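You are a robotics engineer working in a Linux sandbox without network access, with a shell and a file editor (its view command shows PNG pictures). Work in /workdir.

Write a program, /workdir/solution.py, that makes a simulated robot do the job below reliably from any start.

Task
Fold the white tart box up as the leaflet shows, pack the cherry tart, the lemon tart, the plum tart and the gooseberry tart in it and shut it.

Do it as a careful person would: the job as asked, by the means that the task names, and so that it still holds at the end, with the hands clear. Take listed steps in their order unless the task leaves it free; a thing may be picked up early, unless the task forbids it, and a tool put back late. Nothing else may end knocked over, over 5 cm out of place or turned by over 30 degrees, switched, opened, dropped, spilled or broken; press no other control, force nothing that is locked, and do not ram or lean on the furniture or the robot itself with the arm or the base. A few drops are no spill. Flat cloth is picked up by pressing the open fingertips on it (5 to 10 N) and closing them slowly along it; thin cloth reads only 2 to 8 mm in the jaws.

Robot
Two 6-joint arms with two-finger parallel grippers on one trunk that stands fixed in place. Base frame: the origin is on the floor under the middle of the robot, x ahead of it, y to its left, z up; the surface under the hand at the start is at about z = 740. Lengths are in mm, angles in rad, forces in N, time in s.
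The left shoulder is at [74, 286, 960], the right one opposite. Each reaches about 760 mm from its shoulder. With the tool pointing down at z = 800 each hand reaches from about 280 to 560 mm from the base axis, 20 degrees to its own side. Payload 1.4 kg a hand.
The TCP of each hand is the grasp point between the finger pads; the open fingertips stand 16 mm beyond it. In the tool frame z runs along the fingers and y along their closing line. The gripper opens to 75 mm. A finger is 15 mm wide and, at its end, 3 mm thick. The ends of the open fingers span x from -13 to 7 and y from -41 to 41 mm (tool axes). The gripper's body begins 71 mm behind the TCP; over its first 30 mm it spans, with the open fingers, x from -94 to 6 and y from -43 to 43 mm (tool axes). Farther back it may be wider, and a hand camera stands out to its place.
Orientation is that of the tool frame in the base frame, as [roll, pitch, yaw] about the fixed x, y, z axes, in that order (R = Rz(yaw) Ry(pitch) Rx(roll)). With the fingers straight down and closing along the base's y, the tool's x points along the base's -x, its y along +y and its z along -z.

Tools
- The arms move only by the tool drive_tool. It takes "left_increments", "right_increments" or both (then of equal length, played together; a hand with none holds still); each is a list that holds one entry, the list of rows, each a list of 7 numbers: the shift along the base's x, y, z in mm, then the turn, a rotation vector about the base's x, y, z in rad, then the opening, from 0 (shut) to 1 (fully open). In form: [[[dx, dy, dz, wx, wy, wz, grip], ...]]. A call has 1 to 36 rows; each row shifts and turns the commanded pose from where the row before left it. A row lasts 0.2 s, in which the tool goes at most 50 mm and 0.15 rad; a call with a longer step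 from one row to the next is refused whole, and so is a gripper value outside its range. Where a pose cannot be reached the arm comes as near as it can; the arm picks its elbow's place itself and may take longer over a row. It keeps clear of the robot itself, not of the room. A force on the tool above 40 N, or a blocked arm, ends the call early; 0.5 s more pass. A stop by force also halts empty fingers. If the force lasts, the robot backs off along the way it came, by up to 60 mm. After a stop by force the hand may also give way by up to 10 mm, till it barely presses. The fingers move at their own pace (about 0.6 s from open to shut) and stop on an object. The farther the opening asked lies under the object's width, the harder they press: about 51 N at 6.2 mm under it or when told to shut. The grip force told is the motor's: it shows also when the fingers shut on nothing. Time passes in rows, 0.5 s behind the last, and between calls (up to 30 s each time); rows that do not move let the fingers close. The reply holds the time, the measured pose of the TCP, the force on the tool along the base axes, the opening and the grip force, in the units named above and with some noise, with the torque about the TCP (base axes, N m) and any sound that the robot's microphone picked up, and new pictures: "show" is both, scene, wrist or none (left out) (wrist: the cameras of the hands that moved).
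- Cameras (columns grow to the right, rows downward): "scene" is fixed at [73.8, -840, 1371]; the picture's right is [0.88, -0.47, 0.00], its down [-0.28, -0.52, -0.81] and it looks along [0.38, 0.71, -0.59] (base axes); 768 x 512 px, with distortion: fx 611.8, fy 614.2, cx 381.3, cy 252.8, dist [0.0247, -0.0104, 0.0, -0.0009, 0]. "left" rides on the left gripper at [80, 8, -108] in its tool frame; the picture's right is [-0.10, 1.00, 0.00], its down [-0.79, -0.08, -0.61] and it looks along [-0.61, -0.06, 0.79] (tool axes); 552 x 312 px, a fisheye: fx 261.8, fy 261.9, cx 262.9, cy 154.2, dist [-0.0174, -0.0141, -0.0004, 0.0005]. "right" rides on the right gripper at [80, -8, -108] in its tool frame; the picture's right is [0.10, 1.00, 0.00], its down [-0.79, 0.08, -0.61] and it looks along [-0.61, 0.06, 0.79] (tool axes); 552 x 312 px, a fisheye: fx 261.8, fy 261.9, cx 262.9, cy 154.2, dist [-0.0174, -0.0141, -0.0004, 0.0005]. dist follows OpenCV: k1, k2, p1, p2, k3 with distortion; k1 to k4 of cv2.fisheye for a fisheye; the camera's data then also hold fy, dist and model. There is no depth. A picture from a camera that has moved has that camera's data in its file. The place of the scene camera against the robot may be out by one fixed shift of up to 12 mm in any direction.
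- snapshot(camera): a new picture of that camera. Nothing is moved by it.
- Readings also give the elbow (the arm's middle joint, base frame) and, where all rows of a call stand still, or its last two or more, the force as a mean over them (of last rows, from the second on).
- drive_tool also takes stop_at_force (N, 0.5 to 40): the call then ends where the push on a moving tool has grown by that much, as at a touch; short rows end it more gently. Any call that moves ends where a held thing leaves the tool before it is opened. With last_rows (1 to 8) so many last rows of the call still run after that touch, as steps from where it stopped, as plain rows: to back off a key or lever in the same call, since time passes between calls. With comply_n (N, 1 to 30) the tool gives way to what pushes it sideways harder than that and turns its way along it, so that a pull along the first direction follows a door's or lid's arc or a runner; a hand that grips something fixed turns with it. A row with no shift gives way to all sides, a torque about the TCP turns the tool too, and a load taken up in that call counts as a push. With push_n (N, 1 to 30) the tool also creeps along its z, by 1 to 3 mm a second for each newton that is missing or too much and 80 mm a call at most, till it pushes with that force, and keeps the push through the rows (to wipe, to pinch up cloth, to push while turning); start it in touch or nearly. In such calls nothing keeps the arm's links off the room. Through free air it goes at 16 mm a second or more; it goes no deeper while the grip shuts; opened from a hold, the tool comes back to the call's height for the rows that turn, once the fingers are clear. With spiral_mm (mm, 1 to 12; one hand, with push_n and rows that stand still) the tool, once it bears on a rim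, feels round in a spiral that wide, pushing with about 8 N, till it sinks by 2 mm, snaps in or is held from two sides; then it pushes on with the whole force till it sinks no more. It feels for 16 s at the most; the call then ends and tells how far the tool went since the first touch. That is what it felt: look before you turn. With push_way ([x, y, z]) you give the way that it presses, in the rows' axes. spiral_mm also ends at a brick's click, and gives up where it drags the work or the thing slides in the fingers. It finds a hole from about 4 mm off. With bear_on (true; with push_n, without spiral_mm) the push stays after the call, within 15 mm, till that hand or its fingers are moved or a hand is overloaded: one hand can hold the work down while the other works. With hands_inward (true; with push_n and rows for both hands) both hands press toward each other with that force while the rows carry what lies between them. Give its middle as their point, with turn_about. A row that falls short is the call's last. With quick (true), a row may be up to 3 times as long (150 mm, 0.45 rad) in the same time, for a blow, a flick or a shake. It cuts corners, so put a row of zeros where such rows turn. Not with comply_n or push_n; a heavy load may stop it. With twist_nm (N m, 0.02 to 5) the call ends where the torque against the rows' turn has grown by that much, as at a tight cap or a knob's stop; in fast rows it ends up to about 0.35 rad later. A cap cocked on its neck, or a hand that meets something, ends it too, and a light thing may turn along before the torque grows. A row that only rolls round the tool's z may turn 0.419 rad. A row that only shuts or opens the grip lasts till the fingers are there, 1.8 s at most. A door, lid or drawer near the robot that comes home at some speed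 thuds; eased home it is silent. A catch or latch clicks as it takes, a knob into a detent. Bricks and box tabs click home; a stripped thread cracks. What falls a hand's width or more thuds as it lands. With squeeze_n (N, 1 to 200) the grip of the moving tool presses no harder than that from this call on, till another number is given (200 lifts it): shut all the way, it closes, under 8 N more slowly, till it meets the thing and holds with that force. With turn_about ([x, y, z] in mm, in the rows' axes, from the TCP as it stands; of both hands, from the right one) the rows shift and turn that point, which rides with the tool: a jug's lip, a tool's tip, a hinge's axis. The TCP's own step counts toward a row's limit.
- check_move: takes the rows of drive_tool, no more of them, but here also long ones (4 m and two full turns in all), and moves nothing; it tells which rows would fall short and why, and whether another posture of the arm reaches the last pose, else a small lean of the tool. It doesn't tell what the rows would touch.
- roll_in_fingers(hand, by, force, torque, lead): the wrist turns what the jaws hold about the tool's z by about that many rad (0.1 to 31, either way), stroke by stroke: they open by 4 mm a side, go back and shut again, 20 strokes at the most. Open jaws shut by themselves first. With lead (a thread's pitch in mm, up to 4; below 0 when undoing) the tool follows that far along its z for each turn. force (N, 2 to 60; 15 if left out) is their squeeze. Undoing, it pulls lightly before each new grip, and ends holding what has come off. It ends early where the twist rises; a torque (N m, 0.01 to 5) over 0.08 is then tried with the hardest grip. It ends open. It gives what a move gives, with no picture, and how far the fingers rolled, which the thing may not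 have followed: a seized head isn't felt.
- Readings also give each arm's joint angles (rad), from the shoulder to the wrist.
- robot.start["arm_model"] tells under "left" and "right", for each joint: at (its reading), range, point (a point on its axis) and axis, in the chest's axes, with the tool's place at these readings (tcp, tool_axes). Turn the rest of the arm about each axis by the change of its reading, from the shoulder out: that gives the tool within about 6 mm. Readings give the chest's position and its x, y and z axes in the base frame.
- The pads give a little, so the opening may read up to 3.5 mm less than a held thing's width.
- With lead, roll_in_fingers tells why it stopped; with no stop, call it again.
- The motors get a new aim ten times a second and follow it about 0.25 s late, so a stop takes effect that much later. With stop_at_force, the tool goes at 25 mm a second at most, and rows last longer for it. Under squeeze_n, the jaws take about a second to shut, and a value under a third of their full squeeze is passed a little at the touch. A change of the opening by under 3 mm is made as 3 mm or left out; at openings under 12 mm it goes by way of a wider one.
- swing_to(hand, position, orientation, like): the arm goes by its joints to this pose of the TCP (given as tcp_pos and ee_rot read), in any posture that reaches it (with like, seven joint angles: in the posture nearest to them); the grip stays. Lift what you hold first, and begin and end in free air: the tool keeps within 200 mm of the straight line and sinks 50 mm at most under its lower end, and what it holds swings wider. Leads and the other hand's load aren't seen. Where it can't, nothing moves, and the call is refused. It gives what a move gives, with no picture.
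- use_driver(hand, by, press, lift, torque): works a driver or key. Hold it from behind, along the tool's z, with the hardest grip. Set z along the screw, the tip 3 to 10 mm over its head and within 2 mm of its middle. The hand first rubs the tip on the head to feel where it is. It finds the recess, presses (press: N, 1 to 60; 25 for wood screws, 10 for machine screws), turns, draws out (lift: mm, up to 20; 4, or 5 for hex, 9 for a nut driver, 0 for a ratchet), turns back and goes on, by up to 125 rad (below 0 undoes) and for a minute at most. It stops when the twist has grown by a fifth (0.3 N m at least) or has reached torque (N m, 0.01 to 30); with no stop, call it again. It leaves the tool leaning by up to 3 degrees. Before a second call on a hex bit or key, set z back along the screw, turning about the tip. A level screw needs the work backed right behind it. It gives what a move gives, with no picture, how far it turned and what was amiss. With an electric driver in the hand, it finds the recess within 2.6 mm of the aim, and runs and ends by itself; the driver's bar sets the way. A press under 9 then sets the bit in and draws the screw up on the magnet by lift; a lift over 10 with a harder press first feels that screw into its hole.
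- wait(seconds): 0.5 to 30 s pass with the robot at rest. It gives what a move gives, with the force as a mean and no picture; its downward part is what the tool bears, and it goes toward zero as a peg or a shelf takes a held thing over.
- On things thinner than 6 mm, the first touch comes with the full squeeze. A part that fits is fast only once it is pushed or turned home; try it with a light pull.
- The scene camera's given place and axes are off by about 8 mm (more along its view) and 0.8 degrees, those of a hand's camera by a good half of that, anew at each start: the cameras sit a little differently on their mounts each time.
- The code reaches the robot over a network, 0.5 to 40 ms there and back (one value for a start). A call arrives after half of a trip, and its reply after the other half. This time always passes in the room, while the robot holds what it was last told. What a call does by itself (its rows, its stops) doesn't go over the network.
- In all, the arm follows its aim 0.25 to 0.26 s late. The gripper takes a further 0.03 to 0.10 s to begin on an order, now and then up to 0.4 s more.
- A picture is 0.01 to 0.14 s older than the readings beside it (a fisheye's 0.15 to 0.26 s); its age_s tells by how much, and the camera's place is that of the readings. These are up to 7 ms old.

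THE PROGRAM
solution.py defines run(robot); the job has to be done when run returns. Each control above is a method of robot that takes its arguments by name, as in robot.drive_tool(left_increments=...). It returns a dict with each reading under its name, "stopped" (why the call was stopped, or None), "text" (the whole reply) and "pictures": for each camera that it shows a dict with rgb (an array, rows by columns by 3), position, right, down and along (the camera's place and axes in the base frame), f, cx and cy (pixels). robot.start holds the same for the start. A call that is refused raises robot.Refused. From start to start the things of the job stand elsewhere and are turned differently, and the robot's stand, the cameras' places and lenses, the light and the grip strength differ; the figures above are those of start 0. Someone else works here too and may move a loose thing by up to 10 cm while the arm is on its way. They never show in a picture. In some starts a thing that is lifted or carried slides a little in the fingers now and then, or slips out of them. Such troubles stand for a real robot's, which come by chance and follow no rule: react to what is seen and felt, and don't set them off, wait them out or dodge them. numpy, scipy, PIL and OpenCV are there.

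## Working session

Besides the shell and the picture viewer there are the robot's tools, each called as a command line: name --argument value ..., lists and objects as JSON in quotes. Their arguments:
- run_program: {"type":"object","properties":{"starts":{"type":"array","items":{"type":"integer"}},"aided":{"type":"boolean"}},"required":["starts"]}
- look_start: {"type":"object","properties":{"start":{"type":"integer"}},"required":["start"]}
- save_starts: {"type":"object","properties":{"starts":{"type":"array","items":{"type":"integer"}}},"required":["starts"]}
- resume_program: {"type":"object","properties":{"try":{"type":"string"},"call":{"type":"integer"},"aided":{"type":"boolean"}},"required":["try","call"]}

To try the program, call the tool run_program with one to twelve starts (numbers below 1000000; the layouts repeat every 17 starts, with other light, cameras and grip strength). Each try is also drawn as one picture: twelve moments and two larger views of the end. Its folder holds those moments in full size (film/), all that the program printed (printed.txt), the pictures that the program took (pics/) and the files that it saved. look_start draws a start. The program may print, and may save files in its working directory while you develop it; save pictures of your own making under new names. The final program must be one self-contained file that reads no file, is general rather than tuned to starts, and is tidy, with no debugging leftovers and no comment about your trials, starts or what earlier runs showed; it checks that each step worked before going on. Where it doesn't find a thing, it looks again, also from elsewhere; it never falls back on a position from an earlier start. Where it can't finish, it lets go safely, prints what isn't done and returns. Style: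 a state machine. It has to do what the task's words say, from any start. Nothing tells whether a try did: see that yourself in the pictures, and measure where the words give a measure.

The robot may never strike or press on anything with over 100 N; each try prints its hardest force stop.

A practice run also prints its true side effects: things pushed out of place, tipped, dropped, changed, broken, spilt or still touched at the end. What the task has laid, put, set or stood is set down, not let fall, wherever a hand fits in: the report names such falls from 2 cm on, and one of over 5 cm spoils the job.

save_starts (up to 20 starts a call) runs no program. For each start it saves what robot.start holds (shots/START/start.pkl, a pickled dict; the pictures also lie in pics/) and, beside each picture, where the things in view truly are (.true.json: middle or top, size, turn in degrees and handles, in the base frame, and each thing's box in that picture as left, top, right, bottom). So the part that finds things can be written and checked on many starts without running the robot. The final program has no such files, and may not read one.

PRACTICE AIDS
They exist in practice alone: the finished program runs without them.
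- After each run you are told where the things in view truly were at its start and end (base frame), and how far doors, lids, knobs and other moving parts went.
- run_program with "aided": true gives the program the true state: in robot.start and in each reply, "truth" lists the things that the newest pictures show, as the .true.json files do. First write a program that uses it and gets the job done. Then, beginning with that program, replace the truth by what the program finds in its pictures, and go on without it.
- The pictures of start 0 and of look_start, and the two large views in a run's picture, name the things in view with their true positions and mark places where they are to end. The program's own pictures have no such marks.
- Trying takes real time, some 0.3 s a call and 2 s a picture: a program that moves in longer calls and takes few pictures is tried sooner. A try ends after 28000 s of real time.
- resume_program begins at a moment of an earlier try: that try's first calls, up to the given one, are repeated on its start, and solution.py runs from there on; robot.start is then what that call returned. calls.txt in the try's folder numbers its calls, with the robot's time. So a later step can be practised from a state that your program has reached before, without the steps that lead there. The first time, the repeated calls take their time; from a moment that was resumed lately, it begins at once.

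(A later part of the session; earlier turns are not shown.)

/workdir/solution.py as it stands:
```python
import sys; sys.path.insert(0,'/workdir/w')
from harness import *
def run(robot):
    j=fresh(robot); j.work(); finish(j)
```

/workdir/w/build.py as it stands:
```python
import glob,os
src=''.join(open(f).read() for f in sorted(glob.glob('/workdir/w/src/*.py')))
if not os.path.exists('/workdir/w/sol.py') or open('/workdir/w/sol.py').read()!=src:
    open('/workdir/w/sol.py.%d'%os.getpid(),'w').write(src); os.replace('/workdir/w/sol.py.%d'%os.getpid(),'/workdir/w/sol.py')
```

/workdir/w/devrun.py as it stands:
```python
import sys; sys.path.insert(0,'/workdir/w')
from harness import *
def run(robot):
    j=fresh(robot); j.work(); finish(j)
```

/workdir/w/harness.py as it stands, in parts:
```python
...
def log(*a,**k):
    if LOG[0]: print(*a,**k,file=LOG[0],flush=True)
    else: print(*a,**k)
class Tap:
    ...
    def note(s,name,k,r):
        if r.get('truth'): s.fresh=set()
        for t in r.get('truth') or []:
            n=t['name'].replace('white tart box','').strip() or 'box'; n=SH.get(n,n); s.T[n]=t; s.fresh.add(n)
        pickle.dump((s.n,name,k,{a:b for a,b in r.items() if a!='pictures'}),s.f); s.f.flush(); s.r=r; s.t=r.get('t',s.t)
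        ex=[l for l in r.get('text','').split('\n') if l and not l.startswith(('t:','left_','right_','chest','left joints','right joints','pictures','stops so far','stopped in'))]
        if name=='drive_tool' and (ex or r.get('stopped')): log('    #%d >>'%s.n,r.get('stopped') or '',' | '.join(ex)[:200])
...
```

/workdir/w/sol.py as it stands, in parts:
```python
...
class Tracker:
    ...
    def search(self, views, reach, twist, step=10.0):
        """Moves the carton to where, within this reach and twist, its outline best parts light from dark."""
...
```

```bash
cd /workdir/w; export OMP_NUM_THREADS=1 OPENBLAS_NUM_THREADS=1; python dry2.py 8 10 > d1.txt 2>&1; grep -E "!call|NO PLAN|UPSET|Stopped|Error|dry done|NO ROUTE" d1.txt; for s in 210 211 213 214 216 217 218 219 220 221; do echo "$s: $(grep -E 'UPSET|NO ROUTE|FAIL|>>' ../runs/119_start$s/log.txt | sed 's/stopped in row [0-9]* //; s/; the commanded.*//' | cut -c5-75 | tr '\n' ';')"; done; cp devrun.py ../solution.py
```

```text
8 dry done 691 calls 5033 rows 80 s
10 dry done 685 calls 5127 rows 36 s
210: #1 >>  head pan, tilt: [-0.194, 1.122];#2 >>  head pan, tilt: [-0.194, 1.122];#3 >>  head pan, tilt: [-0.194, 1.122];#6 >>  head pan, tilt: [-0.194, 1.122];#7 >>  head pan, tilt: [-0.194, 1.122];#8 >>  head pan, tilt: [-0.194, 1.122];#9 >>  head pan, tilt: [-0.194, 1.122];#10 >>  head pan, tilt: [-0.194, 1.122];#11 >>  head pan, tilt: [-0.194, 1.122];#13 >>  head pan, tilt: [-0.194, 1.122];#14 >>  head pan, tilt: [-0.194, 1.122];#15 >>  head pan, tilt: [-0.194, 1.122];#17 >>  head pan, tilt: [-0.194, 1.122];#18 >>  head pan, tilt: [-0.194, 1.122];#19 >>  head pan, tilt: [-0.194, 1.122];#20 >>  head pan, tilt: [-0.194, 1.122];#21 >>  head pan, tilt: [-0.194, 1.122];#22 >>  head pan, tilt: [-0.194, 1.122];#24 >>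  head pan, tilt: [-0.194, 1.122];#25 >>  head pan, tilt: [-0.194, 1.122];#26 >>  head pan, tilt: [-0.194, 1.122];#28 >>  head pan, tilt: [-0.194, 1.122];#29 >>  head pan, tilt: [-0.194, 1.122];#30 >>  head pan, tilt: [-0.194, 1.122];#33 >>  head pan, tilt: [-0.194, 1.122];#34 >>  head pan, tilt: [-0.194, 1.122];#35 >>  head pan, tilt: [-0.194, 1.122];#38 >>  head pan, tilt: [-0.194, 1.122];#39 >>  head pan, tilt: [-0.194, 1.122];#40 >>  head pan, tilt: [-0.194, 1.122];#43 >>  head pan, tilt: [-0.194, 1.122];#44 >>  head pan, tilt: [-0.194, 1.122];#45 >>  head pan, tilt: [-0.194, 1.122];#48 >>  head pan, tilt: [-0.194, 1.122];#49 >>  head pan, tilt: [-0.194, 1.122];#50 >>  head pan, tilt: [-0.194, 1.122];#51 >>  head pan, tilt: [-0.194, 1.122];#52 >>  head pan, tilt: [-0.194, 1.122];#53 >>  head pan, tilt: [-0.194, 1.122];#55 >>  head pan, tilt: [-0.194, 1.122];#56 >>  head pan, tilt: [-0.194, 1.122];#57 >>  head pan, tilt: [-0.194, 1.122];#58 >>  head pan, tilt: [-0.194, 1.122];#59 >>  head pan, tilt: [-0.194, 1.122];#60 >>  head pan, tilt: [-0.194, 1.122];#61 >>  head pan, tilt: [-0.194, 1.122];#62 >>  head pan, tilt: [-0.194, 1.122];#63 >>  head pan, tilt: [-0.194, 1.122];#65 >>  head pan, tilt: [-0.194, 1.122];#66 >>  head pan, tilt: [-0.194, 1.122];#67 >>  head pan, tilt: [-0.194, 1.122];#68 >>  head pan, tilt: [-0.194, 1.122];#69 >>  head pan, tilt: [-0.194, 1.122];#70 >>  head pan, tilt: [-0.194, 1.122];#71 >>  head pan, tilt: [-0.194, 1.122];#72 >>  head pan, tilt: [-0.194, 1.122];#73 >>  head pan, tilt: [-0.194, 1.122];#75 >>  head pan, tilt: [-0.194, 1.122];#76 >>  head pan, tilt: [-0.194, 1.122];#77 >>  head pan, tilt: [-0.194, 1.122];#78 >>  head pan, tilt: [-0.194, 1.122];#79 >>  head pan, tilt: [-0.194, 1.122];#80 >>  head pan, tilt: [-0.194, 1.122];#81 >>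  head pan, tilt: [-0.194, 1.122];#83 >>  head pan, tilt: [-0.194, 1.122];#84 >>  head pan, tilt: [-0.194, 1.122];#86 >>  head pan, tilt: [-0.194, 1.122];#87 >>  head pan, tilt: [-0.194, 1.122];#88 >>  head pan, tilt: [-0.194, 1.122];#89 >>  head pan, tilt: [-0.194, 1.122];#90 >>  head pan, tilt: [-0.194, 1.122];#91 >>  head pan, tilt: [-0.194, 1.122];#93 >>  head pan, tilt: [-0.194, 1.122];#94 >>  head pan, tilt: [-0.194, 1.122];#95 >>  head pan, tilt: [-0.194, 1.122];#96 >>  head pan, tilt: [-0.194, 1.122];#98 >>  head pan, tilt: [-0.194, 1.122];#99 >>  head pan, tilt: [-0.194, 1.122];#100 >>  head pan, tilt: [-0.194, 1.122];#101 >>  head pan, tilt: [-0.194, 1.122];#102 >>  head pan, tilt: [-0.194, 1.122];#103 >>  head pan, tilt: [-0.194, 1.122];#104 >>  head pan, tilt: [-0.194, 1.122];#105 >>  head pan, tilt: [-0.194, 1.122];#106 >>  head pan, tilt: [-0.194, 1.122];#108 >>  head pan, tilt: [-0.194, 1.122];#109 >>  head pan, tilt: [-0.194, 1.122];#110 >>  head pan, tilt: [-0.194, 1.122];#111 >>  head pan, tilt: [-0.194, 1.122];#112 >>  head pan, tilt: [-0.194, 1.122];#113 >>  head pan, tilt: [-0.194, 1.122];#114 >>  head pan, tilt: [-0.194, 1.122];#115 >>  head pan, tilt: [-0.194, 1.122];#116 >>  head pan, tilt: [-0.194, 1.122];#117 >>  head pan, tilt: [-0.194, 1.122];#119 >>  head pan, tilt: [-0.194, 1.122];#120 >>  head pan, tilt: [-0.194, 1.122];#121 >>  head pan, tilt: [-0.194, 1.122];#122 >>  head pan, tilt: [-0.194, 1.122];#123 >>  head pan, tilt: [-0.194, 1.122];#124 >>  head pan, tilt: [-0.194, 1.122];#126 >>  head pan, tilt: [-0.194, 1.122];#127 >>  head pan, tilt: [-0.194, 1.122];#128 >>  head pan, tilt: [-0.194, 1.122];#129 >>  head pan, tilt: [-0.194, 1.122];#130 >>  head pan, tilt: [-0.194, 1.122];#131 >>  head pan, tilt: [-0.194, 1.122];#132 >>  head pan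, tilt: [-0.194, 1.122];#133 >>  head pan, tilt: [-0.194, 1.122];#134 >>  head pan, tilt: [-0.194, 1.122];#135 >>  head pan, tilt: [-0.194, 1.122];#137 >>  head pan, tilt: [-0.194, 1.122];#138 >>  head pan, tilt: [-0.194, 1.122];#139 >>  head pan, tilt: [-0.194, 1.122];#141 >>  head pan, tilt: [-0.194, 1.122];#142 >>  head pan, tilt: [-0.194, 1.122];#143 >>  head pan, tilt: [-0.194, 1.122];#144 >>  head pan, tilt: [-0.194, 1.122];#145 >>  head pan, tilt: [-0.194, 1.122];#146 >>  head pan, tilt: [-0.194, 1.122];#147 >>  head pan, tilt: [-0.194, 1.122];#149 >>  head pan, tilt: [-0.194, 1.122];#150 >>  head pan, tilt: [-0.194, 1.122];#152 >>  head pan, tilt: [-0.194, 1.122];#153 >>  head pan, tilt: [-0.194, 1.122];#154 >>  head pan, tilt: [-0.194, 1.122];#155 >>  head pan, tilt: [-0.194, 1.122];#156 >>  head pan, tilt: [-0.194, 1.122];#157 >>  head pan, tilt: [-0.194, 1.122];#159 >>  head pan, tilt: [-0.194, 1.122];#160 >>  head pan, tilt: [-0.194, 1.122];#161 >>  head pan, tilt: [-0.194, 1.122];#162 >>  head pan, tilt: [-0.194, 1.122];#163 >>  head pan, tilt: [-0.194, 1.122];#164 >>  head pan, tilt: [-0.194, 1.122];#165 >>  head pan, tilt: [-0.194, 1.122];#166 >>  head pan, tilt: [-0.194, 1.122];#167 >>  head pan, tilt: [-0.194, 1.122];#168 >>  head pan, tilt: [-0.194, 1.122];#169 >>  head pan, tilt: [-0.194, 1.122];#171 >>  head pan, tilt: [-0.194, 1.122];#172 >>  head pan, tilt: [-0.194, 1.122];#173 >>  head pan, tilt: [-0.194, 1.122];#174 >>  head pan, tilt: [-0.194, 1.122];#175 >>  head pan, tilt: [-0.194, 1.122];#176 >>  head pan, tilt: [-0.194, 1.122];#177 >>  head pan, tilt: [-0.194, 1.122];#178 >>  head pan, tilt: [-0.194, 1.122];#179 >>  head pan, tilt: [-0.194, 1.122];#181 >>  head pan, tilt: [-0.194, 1.122];#182 >>  head pan, tilt: [-0.194, 1.122];#183 >>  head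 pan, tilt: [-0.194, 1.122];#184 >>  head pan, tilt: [-0.194, 1.122];#185 >>  head pan, tilt: [-0.194, 1.122];#186 >>  head pan, tilt: [-0.194, 1.122];#188 >>  head pan, tilt: [-0.194, 1.122];#189 >>  head pan, tilt: [-0.194, 1.122];#191 >>  head pan, tilt: [-0.194, 1.122];#192 >>  head pan, tilt: [-0.194, 1.122];#193 >>  head pan, tilt: [-0.194, 1.122];#194 >>  head pan, tilt: [-0.194, 1.122];#195 >>  head pan, tilt: [-0.194, 1.122];#196 >>  head pan, tilt: [-0.194, 1.122];#198 >>  head pan, tilt: [-0.194, 1.122];#199 >>  head pan, tilt: [-0.194, 1.122];#201 >>  head pan, tilt: [-0.194, 1.122];#202 >>  head pan, tilt: [-0.194, 1.122];#203 >>  head pan, tilt: [-0.194, 1.122];#204 >>  head pan, tilt: [-0.194, 1.122];#205 >>  head pan, tilt: [-0.194, 1.122];#206 >>  head pan, tilt: [-0.194, 1.122];#208 >>  head pan, tilt: [-0.194, 1.122];#209 >>  head pan, tilt: [-0.194, 1.122];#210 >>  head pan, tilt: [-0.194, 1.122];#211 >>  head pan, tilt: [-0.194, 1.122];#212 >>  head pan, tilt: [-0.194, 1.122];#213 >>  head pan, tilt: [-0.194, 1.122];#214 >>  head pan, tilt: [-0.194, 1.122];#216 >>  head pan, tilt: [-0.194, 1.122];#217 >>  head pan, tilt: [-0.194, 1.122];#218 >>  head pan, tilt: [-0.194, 1.122];#219 >>  head pan, tilt: [-0.194, 1.122];#220 >>  head pan, tilt: [-0.194, 1.122];#222 >>  head pan, tilt: [-0.194, 1.122];#223 >>  head pan, tilt: [-0.194, 1.122];#225 >>  head pan, tilt: [-0.194, 1.122];#226 >>  head pan, tilt: [-0.194, 1.122];#227 >>  head pan, tilt: [-0.194, 1.122];#228 >>  head pan, tilt: [-0.194, 1.122];#229 >>  head pan, tilt: [-0.194, 1.122];#230 >>  head pan, tilt: [-0.194, 1.122];#232 >>  head pan, tilt: [-0.194, 1.122];#233 >>  head pan, tilt: [-0.194, 1.122];#234 >>  head pan, tilt: [-0.194, 1.122];#235 >>  head pan, tilt: [-0.194, 1.122];#236 >>  head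 pan, tilt: [-0.194, 1.122];#237 >>  head pan, tilt: [-0.194, 1.122];#238 >>  head pan, tilt: [-0.194, 1.122];#239 >>  head pan, tilt: [-0.194, 1.122];#240 >>  head pan, tilt: [-0.194, 1.122];#242 >>  head pan, tilt: [-0.194, 1.122];#243 >>  head pan, tilt: [-0.194, 1.122];#244 >>  head pan, tilt: [-0.194, 1.122];#245 >>  head pan, tilt: [-0.194, 1.122];#246 >>  head pan, tilt: [-0.194, 1.122];#247 >>  head pan, tilt: [-0.194, 1.122];#248 >>  head pan, tilt: [-0.194, 1.122];#250 >>  head pan, tilt: [-0.194, 1.122];#251 >>  head pan, tilt: [-0.194, 1.122];#253 >>  head pan, tilt: [-0.194, 1.122];#254 >>  head pan, tilt: [-0.194, 1.122];#255 >>  head pan, tilt: [-0.194, 1.122];#256 >>  head pan, tilt: [-0.194, 1.122];#257 >>  head pan, tilt: [-0.194, 1.122];#258 >>  head pan, tilt: [-0.194, 1.122];#260 >>  head pan, tilt: [-0.194, 1.122];#261 >>  head pan, tilt: [-0.194, 1.122];#262 >>  head pan, tilt: [-0.194, 1.122];#263 >>  head pan, tilt: [-0.194, 1.122];#264 >>  head pan, tilt: [-0.194, 1.122];#265 >>  head pan, tilt: [-0.194, 1.122];#266 >>  head pan, tilt: [-0.194, 1.122];#267 >>  head pan, tilt: [-0.194, 1.122];#268 >>  head pan, tilt: [-0.194, 1.122];#270 >>  head pan, tilt: [-0.194, 1.122];#271 >>  head pan, tilt: [-0.194, 1.122];#272 >>  head pan, tilt: [-0.194, 1.122];#273 >>  head pan, tilt: [-0.194, 1.122];#274 >>  head pan, tilt: [-0.194, 1.122];#276 >>  head pan, tilt: [-0.194, 1.122];#277 >>  head pan, tilt: [-0.194, 1.122];#279 >>  head pan, tilt: [-0.194, 1.122];#280 >>  head pan, tilt: [-0.194, 1.122];#281 >>  head pan, tilt: [-0.194, 1.122];#282 >>  head pan, tilt: [-0.194, 1.122];#283 >>  head pan, tilt: [-0.194, 1.122];#284 >>  head pan, tilt: [-0.194, 1.122];#286 >>  head pan, tilt: [-0.194, 1.122];#287 >>  head pan, tilt: [-0.194, 1.122];#288 >>  head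 pan, tilt: [-0.194, 1.122];#289 >>  head pan, tilt: [-0.194, 1.122];#290 >>  head pan, tilt: [-0.194, 1.122];#291 >>  head pan, tilt: [-0.194, 1.122];#292 >>  head pan, tilt: [-0.194, 1.122];#293 >>  head pan, tilt: [-0.194, 1.122];#295 >>  head pan, tilt: [-0.194, 1.122];#296 >>  head pan, tilt: [-0.194, 1.122];#297 >>  head pan, tilt: [-0.194, 1.122];#298 >>  head pan, tilt: [-0.194, 1.122];#299 >>  head pan, tilt: [-0.194, 1.122];#300 >>  head pan, tilt: [-0.194, 1.122];#301 >>  head pan, tilt: [-0.194, 1.122];#303 >>  head pan, tilt: [-0.194, 1.122];#304 >>  head pan, tilt: [-0.194, 1.122];#306 >>  head pan, tilt: [-0.194, 1.122];#307 >>  head pan, tilt: [-0.194, 1.122];#308 >>  head pan, tilt: [-0.194, 1.122];#309 >>  head pan, tilt: [-0.194, 1.122];#310 >>  head pan, tilt: [-0.194, 1.122];#311 >>  head pan, tilt: [-0.194, 1.122];#313 >>  head pan, tilt: [-0.194, 1.122];#314 >>  head pan, tilt: [-0.194, 1.122];#315 >>  head pan, tilt: [-0.194, 1.122];#316 >>  head pan, tilt: [-0.194, 1.122];#317 >>  head pan, tilt: [-0.194, 1.122];#318 >>  head pan, tilt: [-0.194, 1.122];#319 >>  head pan, tilt: [-0.194, 1.122];#321 >>  head pan, tilt: [-0.194, 1.122];#322 >>  head pan, tilt: [-0.194, 1.122];#324 >>  head pan, tilt: [-0.194, 1.122];#325 >>  head pan, tilt: [-0.194, 1.122];#326 >>  head pan, tilt: [-0.194, 1.122];#327 >>  head pan, tilt: [-0.194, 1.122];#329 >>  head pan, tilt: [-0.194, 1.122];#330 >>  head pan, tilt: [-0.194, 1.122];#332 >>  head pan, tilt: [-0.194, 1.122];#333 >>  head pan, tilt: [-0.194, 1.122];#334 >>  head pan, tilt: [-0.194, 1.122];#335 >>  head pan, tilt: [-0.194, 1.122];#337 >>  head pan, tilt: [-0.194, 1.122];#338 >>  head pan, tilt: [-0.194, 1.122];#340 >>  head pan, tilt: [-0.194, 1.122];#341 >>  head pan, tilt: [-0.194, 1.122];#342 >>  head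 pan, tilt: [-0.194, 1.122];#343 >>  head pan, tilt: [-0.194, 1.122];#344 >>  head pan, tilt: [-0.194, 1.122];#345 >>  head pan, tilt: [-0.194, 1.122];#347 >>  head pan, tilt: [-0.194, 1.122];#348 >>  head pan, tilt: [-0.194, 1.122];#349 >>  head pan, tilt: [-0.194, 1.122];#350 >>  head pan, tilt: [-0.194, 1.122];#351 >>  head pan, tilt: [-0.194, 1.122];#352 >>  head pan, tilt: [-0.194, 1.122];#353 >>  head pan, tilt: [-0.194, 1.122];#354 >>  head pan, tilt: [-0.194, 1.122];#355 l FAIL0.41 (381 -3 y5) d(+4 +6 +0.9) ri=2/8 in=89/83;#355 l FAIL0.40 (381 -3 y5) d(-6 +5 +0.9) ri=2/8 in=89/83;#356 >>  head pan, tilt: [-0.194, 1.122];UPSET in look < lift < raise_front < advance;#357 >>  head pan, tilt: [-0.194, 1.122];#358 >>  head pan, tilt: [-0.194, 1.122];#359 >>  head pan, tilt: [-0.194, 1.122];#360 >>  head pan, tilt: [-0.194, 1.122];#361 >>  head pan, tilt: [-0.194, 1.122];#364 >>  head pan, tilt: [-0.194, 1.122];#365 >>  head pan, tilt: [-0.194, 1.122];#366 >>  head pan, tilt: [-0.194, 1.122];#367 >>  head pan, tilt: [-0.194, 1.122];#368 >>  head pan, tilt: [-0.194, 1.122];#369 >>  head pan, tilt: [-0.194, 1.122];#371 >>  head pan, tilt: [-0.194, 1.122];#372 >>  head pan, tilt: [-0.194, 1.122];#373 >>  head pan, tilt: [-0.194, 1.122];#374 >>  head pan, tilt: [-0.194, 1.122];#375 >>  head pan, tilt: [-0.194, 1.122];#376 >>  head pan, tilt: [-0.194, 1.122];#377 >>  head pan, tilt: [-0.194, 1.122];#378 >>  head pan, tilt: [-0.194, 1.122];#379 >>  head pan, tilt: [-0.194, 1.122];#381 >>  head pan, tilt: [-0.194, 1.122];#382 >>  head pan, tilt: [-0.194, 1.122];#383 >>  head pan, tilt: [-0.194, 1.122];#384 >>  head pan, tilt: [-0.194, 1.122];#386 >>  head pan, tilt: [-0.194, 1.122];#387 >>  head pan, tilt: [-0.194, 1.122];#388 >>  head pan, tilt: [-0.194, 1.122];#389 >>  head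 pan, tilt: [-0.194, 1.122];#390 >>  head pan, tilt: [-0.194, 1.122];#391 >>  head pan, tilt: [-0.194, 1.122];#392 >>  head pan, tilt: [-0.194, 1.122];#393 >>  head pan, tilt: [-0.194, 1.122];#395 >>  head pan, tilt: [-0.194, 1.122];#396 >>  head pan, tilt: [-0.194, 1.122];#397 >>  head pan, tilt: [-0.194, 1.122];#398 >>  head pan, tilt: [-0.194, 1.122];#399 >>  head pan, tilt: [-0.194, 1.122];#400 >>  head pan, tilt: [-0.194, 1.122];#402 >>  head pan, tilt: [-0.194, 1.122];#403 >>  head pan, tilt: [-0.194, 1.122];#404 >>  head pan, tilt: [-0.194, 1.122];#405 >>  head pan, tilt: [-0.194, 1.122];#406 >>  head pan, tilt: [-0.194, 1.122];#407 >>  head pan, tilt: [-0.194, 1.122];#408 >>  head pan, tilt: [-0.194, 1.122];#409 >>  head pan, tilt: [-0.194, 1.122];#410 >>  head pan, tilt: [-0.194, 1.122];#412 >>  head pan, tilt: [-0.194, 1.122];#413 >>  head pan, tilt: [-0.194, 1.122];#414 >>  head pan, tilt: [-0.194, 1.122];#415 >>  head pan, tilt: [-0.194, 1.122];#416 >>  head pan, tilt: [-0.194, 1.122];#417 >>  head pan, tilt: [-0.194, 1.122];#418 >>  head pan, tilt: [-0.194, 1.122];#419 >>  head pan, tilt: [-0.194, 1.122];#420 >>  head pan, tilt: [-0.194, 1.122];#421 >>  head pan, tilt: [-0.194, 1.122];#422 >>  head pan, tilt: [-0.194, 1.122];#423 >>  head pan, tilt: [-0.194, 1.122];#424 >>  head pan, tilt: [-0.194, 1.122];#425 >>  head pan, tilt: [-0.194, 1.122];#426 >>  head pan, tilt: [-0.194, 1.122];#427 >>  head pan, tilt: [-0.194, 1.122];#428 >>  head pan, tilt: [-0.194, 1.122];#429 >>  head pan, tilt: [-0.194, 1.122];#430 >>  head pan, tilt: [-0.194, 1.122];#431< truncated 6038 characters > >>  head pan, tilt: [-0.194, 1.122];#598 >>  head pan, tilt: [-0.194, 1.122];#599 >>  head pan, tilt: [-0.194, 1.122];#600 >>  head pan, tilt: [-0.194, 1.122];#601 >>  head pan, tilt: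 [-0.194, 1.122];#603 >>  head pan, tilt: [-0.194, 1.122];#604 >>  head pan, tilt: [-0.194, 1.122];#605 >>  head pan, tilt: [-0.194, 1.122];#607 >>  head pan, tilt: [-0.194, 1.122];#609 >>  head pan, tilt: [-0.194, 1.122];#610 >>  head pan, tilt: [-0.194, 1.122];#611 >>  head pan, tilt: [-0.194, 1.122];#612 >>  head pan, tilt: [-0.194, 1.122];#613 >>  head pan, tilt: [-0.194, 1.122];#614 >>  head pan, tilt: [-0.194, 1.122];#616 >>  head pan, tilt: [-0.194, 1.122];#617 >>  head pan, tilt: [-0.194, 1.122];#618 >>  head pan, tilt: [-0.194, 1.122];#619 >>  head pan, tilt: [-0.194, 1.122];#620 >>  head pan, tilt: [-0.194, 1.122];#621 >>  head pan, tilt: [-0.194, 1.122];#622 >>  head pan, tilt: [-0.194, 1.122];#623 >>  head pan, tilt: [-0.194, 1.122];#624 >>  head pan, tilt: [-0.194, 1.122];#625 >>  head pan, tilt: [-0.194, 1.122];#626 >>  head pan, tilt: [-0.194, 1.122];#627 >>  head pan, tilt: [-0.194, 1.122];#628 >>  head pan, tilt: [-0.194, 1.122];#629 >>  head pan, tilt: [-0.194, 1.122];#631 >>  head pan, tilt: [-0.194, 1.122];#632 >>  head pan, tilt: [-0.194, 1.122];#633 >>  head pan, tilt: [-0.194, 1.122];#635 >>  head pan, tilt: [-0.194, 1.122];#636 >>  head pan, tilt: [-0.194, 1.122];#637 >>  head pan, tilt: [-0.194, 1.122];#638 >>  head pan, tilt: [-0.194, 1.122];#639 >>  head pan, tilt: [-0.194, 1.122];#640 >>  head pan, tilt: [-0.194, 1.122];#641 >>  head pan, tilt: [-0.194, 1.122];#642 >>  head pan, tilt: [-0.194, 1.122];#643 >>  head pan, tilt: [-0.194, 1.122];#644 >>  head pan, tilt: [-0.194, 1.122];#645 >>  head pan, tilt: [-0.194, 1.122];#647 >>  head pan, tilt: [-0.194, 1.122];#648 >>  head pan, tilt: [-0.194, 1.122];#649 >>  head pan, tilt: [-0.194, 1.122];#650 >>  head pan, tilt: [-0.194, 1.122];#651 >>  head pan, tilt: [-0.194, 1.122];#652 >>  head pan, tilt: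 [-0.194, 1.122];#654 >>  head pan, tilt: [-0.194, 1.122];#655 >>  head pan, tilt: [-0.194, 1.122];#656 >>  head pan, tilt: [-0.194, 1.122];#657 >>  head pan, tilt: [-0.194, 1.122];#659 >>  head pan, tilt: [-0.194, 1.122];#660 >>  head pan, tilt: [-0.194, 1.122];#661 >>  head pan, tilt: [-0.194, 1.122];#662 >>  head pan, tilt: [-0.194, 1.122];#663 >>  head pan, tilt: [-0.194, 1.122];#664 >>  head pan, tilt: [-0.194, 1.122];#665 >>  head pan, tilt: [-0.194, 1.122];#666 >>  head pan, tilt: [-0.194, 1.122];#667 >>  head pan, tilt: [-0.194, 1.122];#668 >>  head pan, tilt: [-0.194, 1.122];#670 >>  head pan, tilt: [-0.194, 1.122];#671 >>  head pan, tilt: [-0.194, 1.122];#672 >>  head pan, tilt: [-0.194, 1.122];#673 >>  head pan, tilt: [-0.194, 1.122];#674 >>  head pan, tilt: [-0.194, 1.122];#675 >>  head pan, tilt: [-0.194, 1.122];#676 >>  head pan, tilt: [-0.194, 1.122];#677 >>  head pan, tilt: [-0.194, 1.122];#678 >>  head pan, tilt: [-0.194, 1.122];#679 >>  head pan, tilt: [-0.194, 1.122];#680 >>  head pan, tilt: [-0.194, 1.122];#681 >>  head pan, tilt: [-0.194, 1.122];#683 >>  head pan, tilt: [-0.194, 1.122];#684 >>  head pan, tilt: [-0.194, 1.122];#685 >>  head pan, tilt: [-0.194, 1.122];#686 >>  head pan, tilt: [-0.194, 1.122];#687 >>  head pan, tilt: [-0.194, 1.122];#688 >>  head pan, tilt: [-0.194, 1.122];#690 >>  head pan, tilt: [-0.194, 1.122];#691 >>  head pan, tilt: [-0.194, 1.122];#692 >>  head pan, tilt: [-0.194, 1.122];#693 >>  head pan, tilt: [-0.194, 1.122];#695 >>  head pan, tilt: [-0.194, 1.122];#696 >>  head pan, tilt: [-0.194, 1.122];#697 >>  head pan, tilt: [-0.194, 1.122];#699 >>  head pan, tilt: [-0.194, 1.122];#700 >>  head pan, tilt: [-0.194, 1.122];#701 >>  head pan, tilt: [-0.194, 1.122];#702 >>  head pan, tilt: [-0.194, 1.122];#704 >>  head pan, tilt: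 [-0.194, 1.122];#705 >>  head pan, tilt: [-0.194, 1.122];#706 >>  head pan, tilt: [-0.194, 1.122];#707 >>  head pan, tilt: [-0.194, 1.122];#708 >>  head pan, tilt: [-0.194, 1.122];#709 >>  head pan, tilt: [-0.194, 1.122];#710 >>  head pan, tilt: [-0.194, 1.122];#711 >>  head pan, tilt: [-0.194, 1.122];#712 >>  head pan, tilt: [-0.194, 1.122];#713 >>  head pan, tilt: [-0.194, 1.122];#715 >>  head pan, tilt: [-0.194, 1.122];#716 >>  head pan, tilt: [-0.194, 1.122];#717 >>  head pan, tilt: [-0.194, 1.122];#718 >>  head pan, tilt: [-0.194, 1.122];#719 >>  head pan, tilt: [-0.194, 1.122];#720 >>  head pan, tilt: [-0.194, 1.122];#721 >>  head pan, tilt: [-0.194, 1.122];#722 >>  head pan, tilt: [-0.194, 1.122];#723 >>  head pan, tilt: [-0.194, 1.122];#724 >>  head pan, tilt: [-0.194, 1.122];#725 >>  head pan, tilt: [-0.194, 1.122];#726 >>  head pan, tilt: [-0.194, 1.122];#727 >>  head pan, tilt: [-0.194, 1.122];#728 >>  head pan, tilt: [-0.194, 1.122];#729 >>  head pan, tilt: [-0.194, 1.122];#730 >>  head pan, tilt: [-0.194, 1.122];#731 >>  head pan, tilt: [-0.194, 1.122];#732 >>  head pan, tilt: [-0.194, 1.122];#734 >>  head pan, tilt: [-0.194, 1.122];#735 >>  head pan, tilt: [-0.194, 1.122];#736 >>  head pan, tilt: [-0.194, 1.122];#738 >>  head pan, tilt: [-0.194, 1.122];#739 >>  head pan, tilt: [-0.194, 1.122];#740 >>  head pan, tilt: [-0.194, 1.122];#742 >>  head pan, tilt: [-0.194, 1.122];#743 >>  head pan, tilt: [-0.194, 1.122];#744 >>  head pan, tilt: [-0.194, 1.122];#745 >>  head pan, tilt: [-0.194, 1.122];#746 >>  head pan, tilt: [-0.194, 1.122];#747 >>  head pan, tilt: [-0.194, 1.122];#748 >>  head pan, tilt: [-0.194, 1.122];#749 >>  head pan, tilt: [-0.194, 1.122];#750 >>  head pan, tilt: [-0.194, 1.122];#752 >>  head pan, tilt: [-0.194, 1.122];#753 >>  head pan, tilt: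 [-0.194, 1.122];#754 >>  head pan, tilt: [-0.194, 1.122];#755 >>  head pan, tilt: [-0.194, 1.122];#756 >>  head pan, tilt: [-0.194, 1.122];#757 >>  head pan, tilt: [-0.194, 1.122];#758 >>  head pan, tilt: [-0.194, 1.122];#759 >>  head pan, tilt: [-0.194, 1.122];#760 >>  head pan, tilt: [-0.194, 1.122];#761 >>  head pan, tilt: [-0.194, 1.122];#762 >>  head pan, tilt: [-0.194, 1.122];#763 >>  head pan, tilt: [-0.194, 1.122];#764 >>  head pan, tilt: [-0.194, 1.122];#765 >>  head pan, tilt: [-0.194, 1.122];#766 >>  head pan, tilt: [-0.194, 1.122];#768 >>  head pan, tilt: [-0.194, 1.122];#769 >>  head pan, tilt: [-0.194, 1.122];#770 >>  head pan, tilt: [-0.194, 1.122];#771 >>  head pan, tilt: [-0.194, 1.122];#772 >>  head pan, tilt: [-0.194, 1.122];#773 >>  head pan, tilt: [-0.194, 1.122];#775 >>  head pan, tilt: [-0.194, 1.122];#776 >>  head pan, tilt: [-0.194, 1.122];#777 >>  head pan, tilt: [-0.194, 1.122];#778 >>  head pan, tilt: [-0.194, 1.122];#779 >>  head pan, tilt: [-0.194, 1.122];#780 >>  head pan, tilt: [-0.194, 1.122];#782 >>  head pan, tilt: [-0.194, 1.122];#783 >>  head pan, tilt: [-0.194, 1.122];#784 >>  head pan, tilt: [-0.194, 1.122];#785 >>  head pan, tilt: [-0.194, 1.122];#786 >>  head pan, tilt: [-0.194, 1.122];#787 >>  head pan, tilt: [-0.194, 1.122];#789 >>  head pan, tilt: [-0.194, 1.122];#790 >>  head pan, tilt: [-0.194, 1.122];#791 >>  head pan, tilt: [-0.194, 1.122];#792 >>  head pan, tilt: [-0.194, 1.122];#793 >>  head pan, tilt: [-0.194, 1.122];#794 >>  head pan, tilt: [-0.194, 1.122];#796 >>  head pan, tilt: [-0.194, 1.122];#797 >>  head pan, tilt: [-0.194, 1.122];#798 >>  head pan, tilt: [-0.194, 1.122];#799 >>  head pan, tilt: [-0.194, 1.122];#800 >>  head pan, tilt: [-0.194, 1.122];#801 >>  head pan, tilt: [-0.194, 1.122];#802 >>  head pan, tilt: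 [-0.194, 1.122];#803 >>  head pan, tilt: [-0.194, 1.122];#804 >>  head pan, tilt: [-0.194, 1.122];#805 >>  head pan, tilt: [-0.194, 1.122];#806 >>  head pan, tilt: [-0.194, 1.122];#807 >>  head pan, tilt: [-0.194, 1.122];#808 >>  head pan, tilt: [-0.194, 1.122];#809 >>  head pan, tilt: [-0.194, 1.122];#810 >>  head pan, tilt: [-0.194, 1.122];#811 >>  head pan, tilt: [-0.194, 1.122];#812 >>  head pan, tilt: [-0.194, 1.122];#813 >>  head pan, tilt: [-0.194, 1.122];#814 >>  head pan, tilt: [-0.194, 1.122];#815 >>  head pan, tilt: [-0.194, 1.122];#816 >>  head pan, tilt: [-0.194, 1.122];#817 >>  head pan, tilt: [-0.194, 1.122];#818 >>  head pan, tilt: [-0.194, 1.122];#819 >>  head pan, tilt: [-0.194, 1.122];#820 >>  head pan, tilt: [-0.194, 1.122];#821 >>  head pan, tilt: [-0.194, 1.122];#822 >>  head pan, tilt: [-0.194, 1.122];#823 >>  head pan, tilt: [-0.194, 1.122];#824 >>  head pan, tilt: [-0.194, 1.122];#825 >>  head pan, tilt: [-0.194, 1.122];#826 >>  head pan, tilt: [-0.194, 1.122];#827 >>  head pan, tilt: [-0.194, 1.122];#828 >>  head pan, tilt: [-0.194, 1.122];#829 >>  head pan, tilt: [-0.194, 1.122];#830 >>  head pan, tilt: [-0.194, 1.122];#832 >>  head pan, tilt: [-0.194, 1.122];#833 >>  head pan, tilt: [-0.194, 1.122];#834 >>  head pan, tilt: [-0.194, 1.122];#835 >>  head pan, tilt: [-0.194, 1.122];#836 >>  head pan, tilt: [-0.194, 1.122];#837 >>  head pan, tilt: [-0.194, 1.122];#839 >>  head pan, tilt: [-0.194, 1.122];#840 >>  head pan, tilt: [-0.194, 1.122];#841 >>  head pan, tilt: [-0.194, 1.122];#842 >>  head pan, tilt: [-0.194, 1.122];#843 >>  head pan, tilt: [-0.194, 1.122];#844 >>  head pan, tilt: [-0.194, 1.122];#846 >>  head pan, tilt: [-0.194, 1.122];#847 >>  head pan, tilt: [-0.194, 1.122];#848 >>  head pan, tilt: [-0.194, 1.122];#849 >>  head pan, tilt: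 [-0.194, 1.122];#850 >>  head pan, tilt: [-0.194, 1.122];#851 >>  head pan, tilt: [-0.194, 1.122];#852 >>  head pan, tilt: [-0.194, 1.122];#854 >>  head pan, tilt: [-0.194, 1.122];#855 >>  head pan, tilt: [-0.194, 1.122];#856 >>  head pan, tilt: [-0.194, 1.122];#857 >>  head pan, tilt: [-0.194, 1.122];#858 >>  head pan, tilt: [-0.194, 1.122];#859 >>  head pan, tilt: [-0.194, 1.122];#861 >>  head pan, tilt: [-0.194, 1.122];#862 >>  head pan, tilt: [-0.194, 1.122];#863 >>  head pan, tilt: [-0.194, 1.122];#864 >>  head pan, tilt: [-0.194, 1.122];#865 >>  head pan, tilt: [-0.194, 1.122];#866 >>  head pan, tilt: [-0.194, 1.122];#867 >>  head pan, tilt: [-0.194, 1.122];#868 >>  head pan, tilt: [-0.194, 1.122];#870 >>  head pan, tilt: [-0.194, 1.122];#871 >>  head pan, tilt: [-0.194, 1.122];#872 >>  head pan, tilt: [-0.194, 1.122];
211: #81 >> (left hand): the held thing left the tool;#183 >> (left hand): the held thing left the tool;#442 >> (left hand): the held thing left the tool;#449 >>  heard: click, click;#484 >> (right hand): the arm was blocked (hand on something outside);#640 >>  the left forearm leant on something, up to 4 N;#642 >>  the left forearm leant on something, up to 4 N;
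213: #379 l FAIL0.46 (380 -13 y7) d(+15 +9 +0.4) ri=65/9! in=7/64!;#379 l FAIL0.46 (380 -13 y7) d(+25 +10 +0.4) ri=65/9! in=7/64!;UPSET in look < lift < raise_front < advance;#456 >> (left hand): the held thing left the tool;#545 >>  heard: click, click;#583 >> (right hand): the arm was blocked (hand on something outside);#702 l FAIL0.50 (369 -8 y3) d(+14 +7 +2.4) ri=89/82 in=90/99!;#710 >>  the left forearm leant on something, up to 6 N;#711 >>  the left forearm leant on something, up to 8 N;#713 >>  the left forearm leant on something, up to 7 N;#820 r FAIL0.05 (317 9 y-13) d(+69 +3 +16.2) ri=90/84;UPSET in look < set_down < move_tart < pack;carry NO ROUTE;#849 l FAIL0.46 (317 9 y-13) d(+14 +8 +0.7) ri=90/84 in=89/99!;#849 l FAIL0.47 (317 9 y-13) d(+12 -1 -3.3) ri=90/84 in=89/99!;UPSET in look < carry_carton < move_carton < advance;
214: #123 >> (right hand): the arm was blocked (hand on something outside);#139 >> (right hand): the arm was blocked (hand on something outside);#153 >> (right hand): the arm was blocked (hand on something outside);#165 >> (right hand): the arm was blocked;#179 >> (right hand): the arm was blocked (hand on something outside);#353 >> (left hand): the held thing left the tool;#406 l FAIL0.37 (397 -6 y0) d(-15 +12 +1.9) ri=70/9! in=5/67! FS=69/75 ;#406 l FAIL0.48 (397 -6 y0) d(-15 +12 +1.9) ri=70/9! in=5/67! FS=69/75 ;UPSET in look < lift < raise_front < advance;#489 >>  heard: click, click;UPSET in accept < _ < <lambda> < choose;#549 l FAIL0.47 (412 -19 y-2) d(-15 +9 +2.0);#549 l FAIL0.47 (412 -19 y-2) d(-15 -1 +2.0);UPSET in look < carry_carton < move_carton < advance;#686 >> (right hand): the held thing left the tool;UPSET in check_grip < set_down < move_tart < pack;#732 >> (right hand): the held thing left the tool;#762 >> (right hand): the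 held thing left the tool;#835 >> (right hand): the held thing left the tool;
216: #211 >> (right hand): the arm was blocked (hand on something outside);#512 >>  heard: click, click;#530 >> (right hand): the arm was blocked (hand on something outside);#544 >> (right hand): the arm was blocked (hand on something outside);
217: #341 l FAIL0.41 (404 -20 y7) d(+2 -9 -1.5) ri=2/7;#341 l FAIL0.41 (404 -20 y7) d(+2 -9 -1.5) ri=2/7;UPSET in look < carry_carton < move_carton < advance;#437 >>  heard: click, click;#465 >> (right hand): the held thing left the tool;#536 >> (right hand): the held thing left the tool;#577 r FAIL0.45 (372 34 y1) d(+5 -7 -0.5) ri=88/80! in=91/98! ba=?/31 l;#577 r FAIL0.28 (372 34 y1) d(-5 -27 +3.5) ri=88/80! in=91/98!;UPSET in look < crease_back < advance;#591 l FAIL0.50 (372 34 y1) d(+6 -7 -1.0) ri=88/79! in=91/98;#591 l FAIL0.51 (372 34 y1) d(-4 -7 -1.0) ri=88/79! in=91/98;UPSET in look < team_up < __enter__ < raise_lid;
218: #197 >> (left hand): the arm was blocked (hand on something outside);#466 >>  heard: click, click;#494 >> (right hand): the arm was blocked (hand on something outside);#549 >> (right hand): the held thing left the tool;#642 >>  the left forearm leant on something, up to 5 N;#644 >>  the left forearm leant on something, up to 5 N;
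219: #71 >> (left hand): the arm was blocked (hand on something outside);#398 >>  heard: click, click;#422 >> (right hand): the arm was blocked (hand on something outside);#436 >> (right hand): the arm was blocked (hand on something outside);
220: #152 >> (left hand): the arm was blocked;#359 l FAIL0.46 (393 -3 y9) d(-3 -9 -1.9) ri=1/7;#359 l FAIL0.47 (393 -3 y9) d(-12 -20 -1.9) ri=1/7;UPSET in look < lift < raise_front < advance;#445 >>  heard: click, click;#463 >> (right hand): the arm was blocked (hand on something outside);#477 >> (right hand): the arm was blocked (hand on something outside);#603 >>  the left forearm leant on something, up to 6 N;#605 >>  the left forearm leant on something, up to 6 N;#630 >> (right hand): the held thing left the tool;
221: #345 l FAIL0.46 (380 -12 y2) d(-3 +13 +2.5) ri=81/9! in=1/83!;#345 l FAIL0.43 (380 -12 y2) d(-3 +13 +2.5) ri=81/9! in=1/83!;UPSET in look < lift < raise_front < advance;#573 r FAIL0.26 (371 -11 y4) d(-3 +2 +2.3) fr=80/63! ri=66/36! in=52/71;#573 r FAIL0.21 (371 -11 y4) d(-11 +72 -5.7) fr=80/63! ri=66/36! in=52/;UPSET in look < team_up < __enter__ < lock_front;#580 l FAIL0.49 (371 -11 y4) d(-3 +2 +2.3) fr=80/63! ri=66/36! in=52/71;#638 >> (left hand): the held thing left the tool;#649 >>  heard: click, click;#687 >> (right hand): the arm was blocked (hand on something outside);#822 >>  the left forearm leant on something, up to 5 N;#824 >>  the left forearm leant on something, up to 4 N;
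```

```bash
cd /workdir/w; export OMP_NUM_THREADS=1 OPENBLAS_NUM_THREADS=1; sed -i "s/'chest','left joints'/'chest','head pan','left joints'/" harness.py; grep -v "head pan" ../runs/119_start213/log.txt | awk '/#799|#80[0-9]/{f=1} f' | head -12 | cut -c1-170; cat > x59.py <<'E'
from harness import *
for d in sorted(glob.glob('/workdir/runs/%s*'%sys.argv[1])):
    L=[l for l in open(d+'/log.txt') if 'head pan' not in l]; last=None; route=None
    import re
    for l in L:
        m=re.search(r'#\d+ [lr] \S+ \((-?\d+) (-?\d+) y(-?\d+)',l)
        if 'room' in l and re.search('cherry|lemon|plum|goose',l): room=l.split()[3]
        if 'carry (' in l or 'NO ROUTE' in l: route=l.strip()[6:]
        if 'spot_tart' in l and route and 'carry' not in l: route=None
        if m:
            now=np.array(list(map(int,m.groups())))
            if route and (len(sys.argv)>2 or np.abs(now-last).max()>1): print(d[-3:],now-last,room,route)
            route=None; last=now
E
python x59.py 119 all | grep right; echo; python x59.py 112;  python x59.py 111
```

```text
    #804 spot_tart  c(310 278)d(+3 +4) p(402 -430)d(+22 +10) L(419 40)d(+15 +11)in(35 26 z12) G(354 34)d(+15 +9)in(-30 24 z12)
    #809 spot_tart  c(310 278)d(+3 +4) p(404 -429)d(+24 +10) L(419 40)d(+15 +11)in(35 26 z12) G(354 34)d(+15 +9)in(-30 24 z12)
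    carry (-7 -442 48) (190 -251 48) (191 -25 48) (124 -29 96) (-33 -38 96)
    #820 r FAIL0.05 (317 9 y-13) d(+69 +3 +16.2) ri=90/84
    #820 r q0.67 (317 9 y-13) d(+13 +7 +0.4) ri=90/84
    UPSET in look < set_down < move_tart < pack
#822 t1739 put the tart down
    room 17 (plum,right,32,5,64)
    carry NO ROUTE
    #826 r q0.74 (317 9 y-13) d(+13 +6 +0.8) ri=90/84
    grip [-1.6 -0.  -0.1] w46.4
    #845 l q0.64 (317 9 y-13) d(+14 +8 +0.7) ri=90/84 in=89/99!
210 [0 0 0] (gooseberry,right,-31,5,64) (84 -397 49) (150 -250 49) (150 -90 49) (150 -90 96) (-33 26 96)
210 [0 0 0] (plum,right,134,5,64) (-58 -594 86) (175 -250 86) (166 -94 86) (166 -94 96) (33 -38 96)
211 [0 0 0] (gooseberry,right,-24,5,64) (69 -401 48) (200 -250 48) (191 -24 48) (124 -9 96) (-33 26 96)
211 [0 0 0] (plum,right,51,5,64) (-25 -449 49) (175 -250 49) (175 -20 49) (113 -25 96) (-33 -38 96)
212 [0 0 0] (gooseberry,right,-29,5,64) (85 -422 48) (166 -35 48) (106 -17 96) (-33 26 96)
212 [0 0 0] (plum,right,46,5,64) (-43 -411 85) (150 -250 85) (150 -90 85) (95 -74 96) (-33 -38 96)
213 [0 0 0] (gooseberry,right,-27,5,64) (113 -475 48) (175 -250 48) (175 -20 48) (113 -6 96) (-33 26 96)
213 [-53   7 -15] (plum,right,48,5,64) (-7 -442 48) (190 -251 48) (191 -25 48) (124 -29 96) (-33 -38 96)

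119 [-2  0 -1] (gooseberry,right,-28,5,64) (48 -517 48) (175 -250 48) (166 -94 48) (156 -97 118)Traceback (most recent call last):
  File "/workdir/w/x59.py", line 7, in <module>
    if 'room' in l and re.search('cherry|lemon|plum|goose',l): room=l.split()[3]
                                                                    ~~~~~~~~~^^^
IndexError: list index out of range
Traceback (most recent call last):
  File "/workdir/w/x59.py", line 7, in <module>
    if 'room' in l and re.search('cherry|lemon|plum|goose',l): room=l.split()[3]
                                                                    ~~~~~~~~~^^^
IndexError: list index out of range
```

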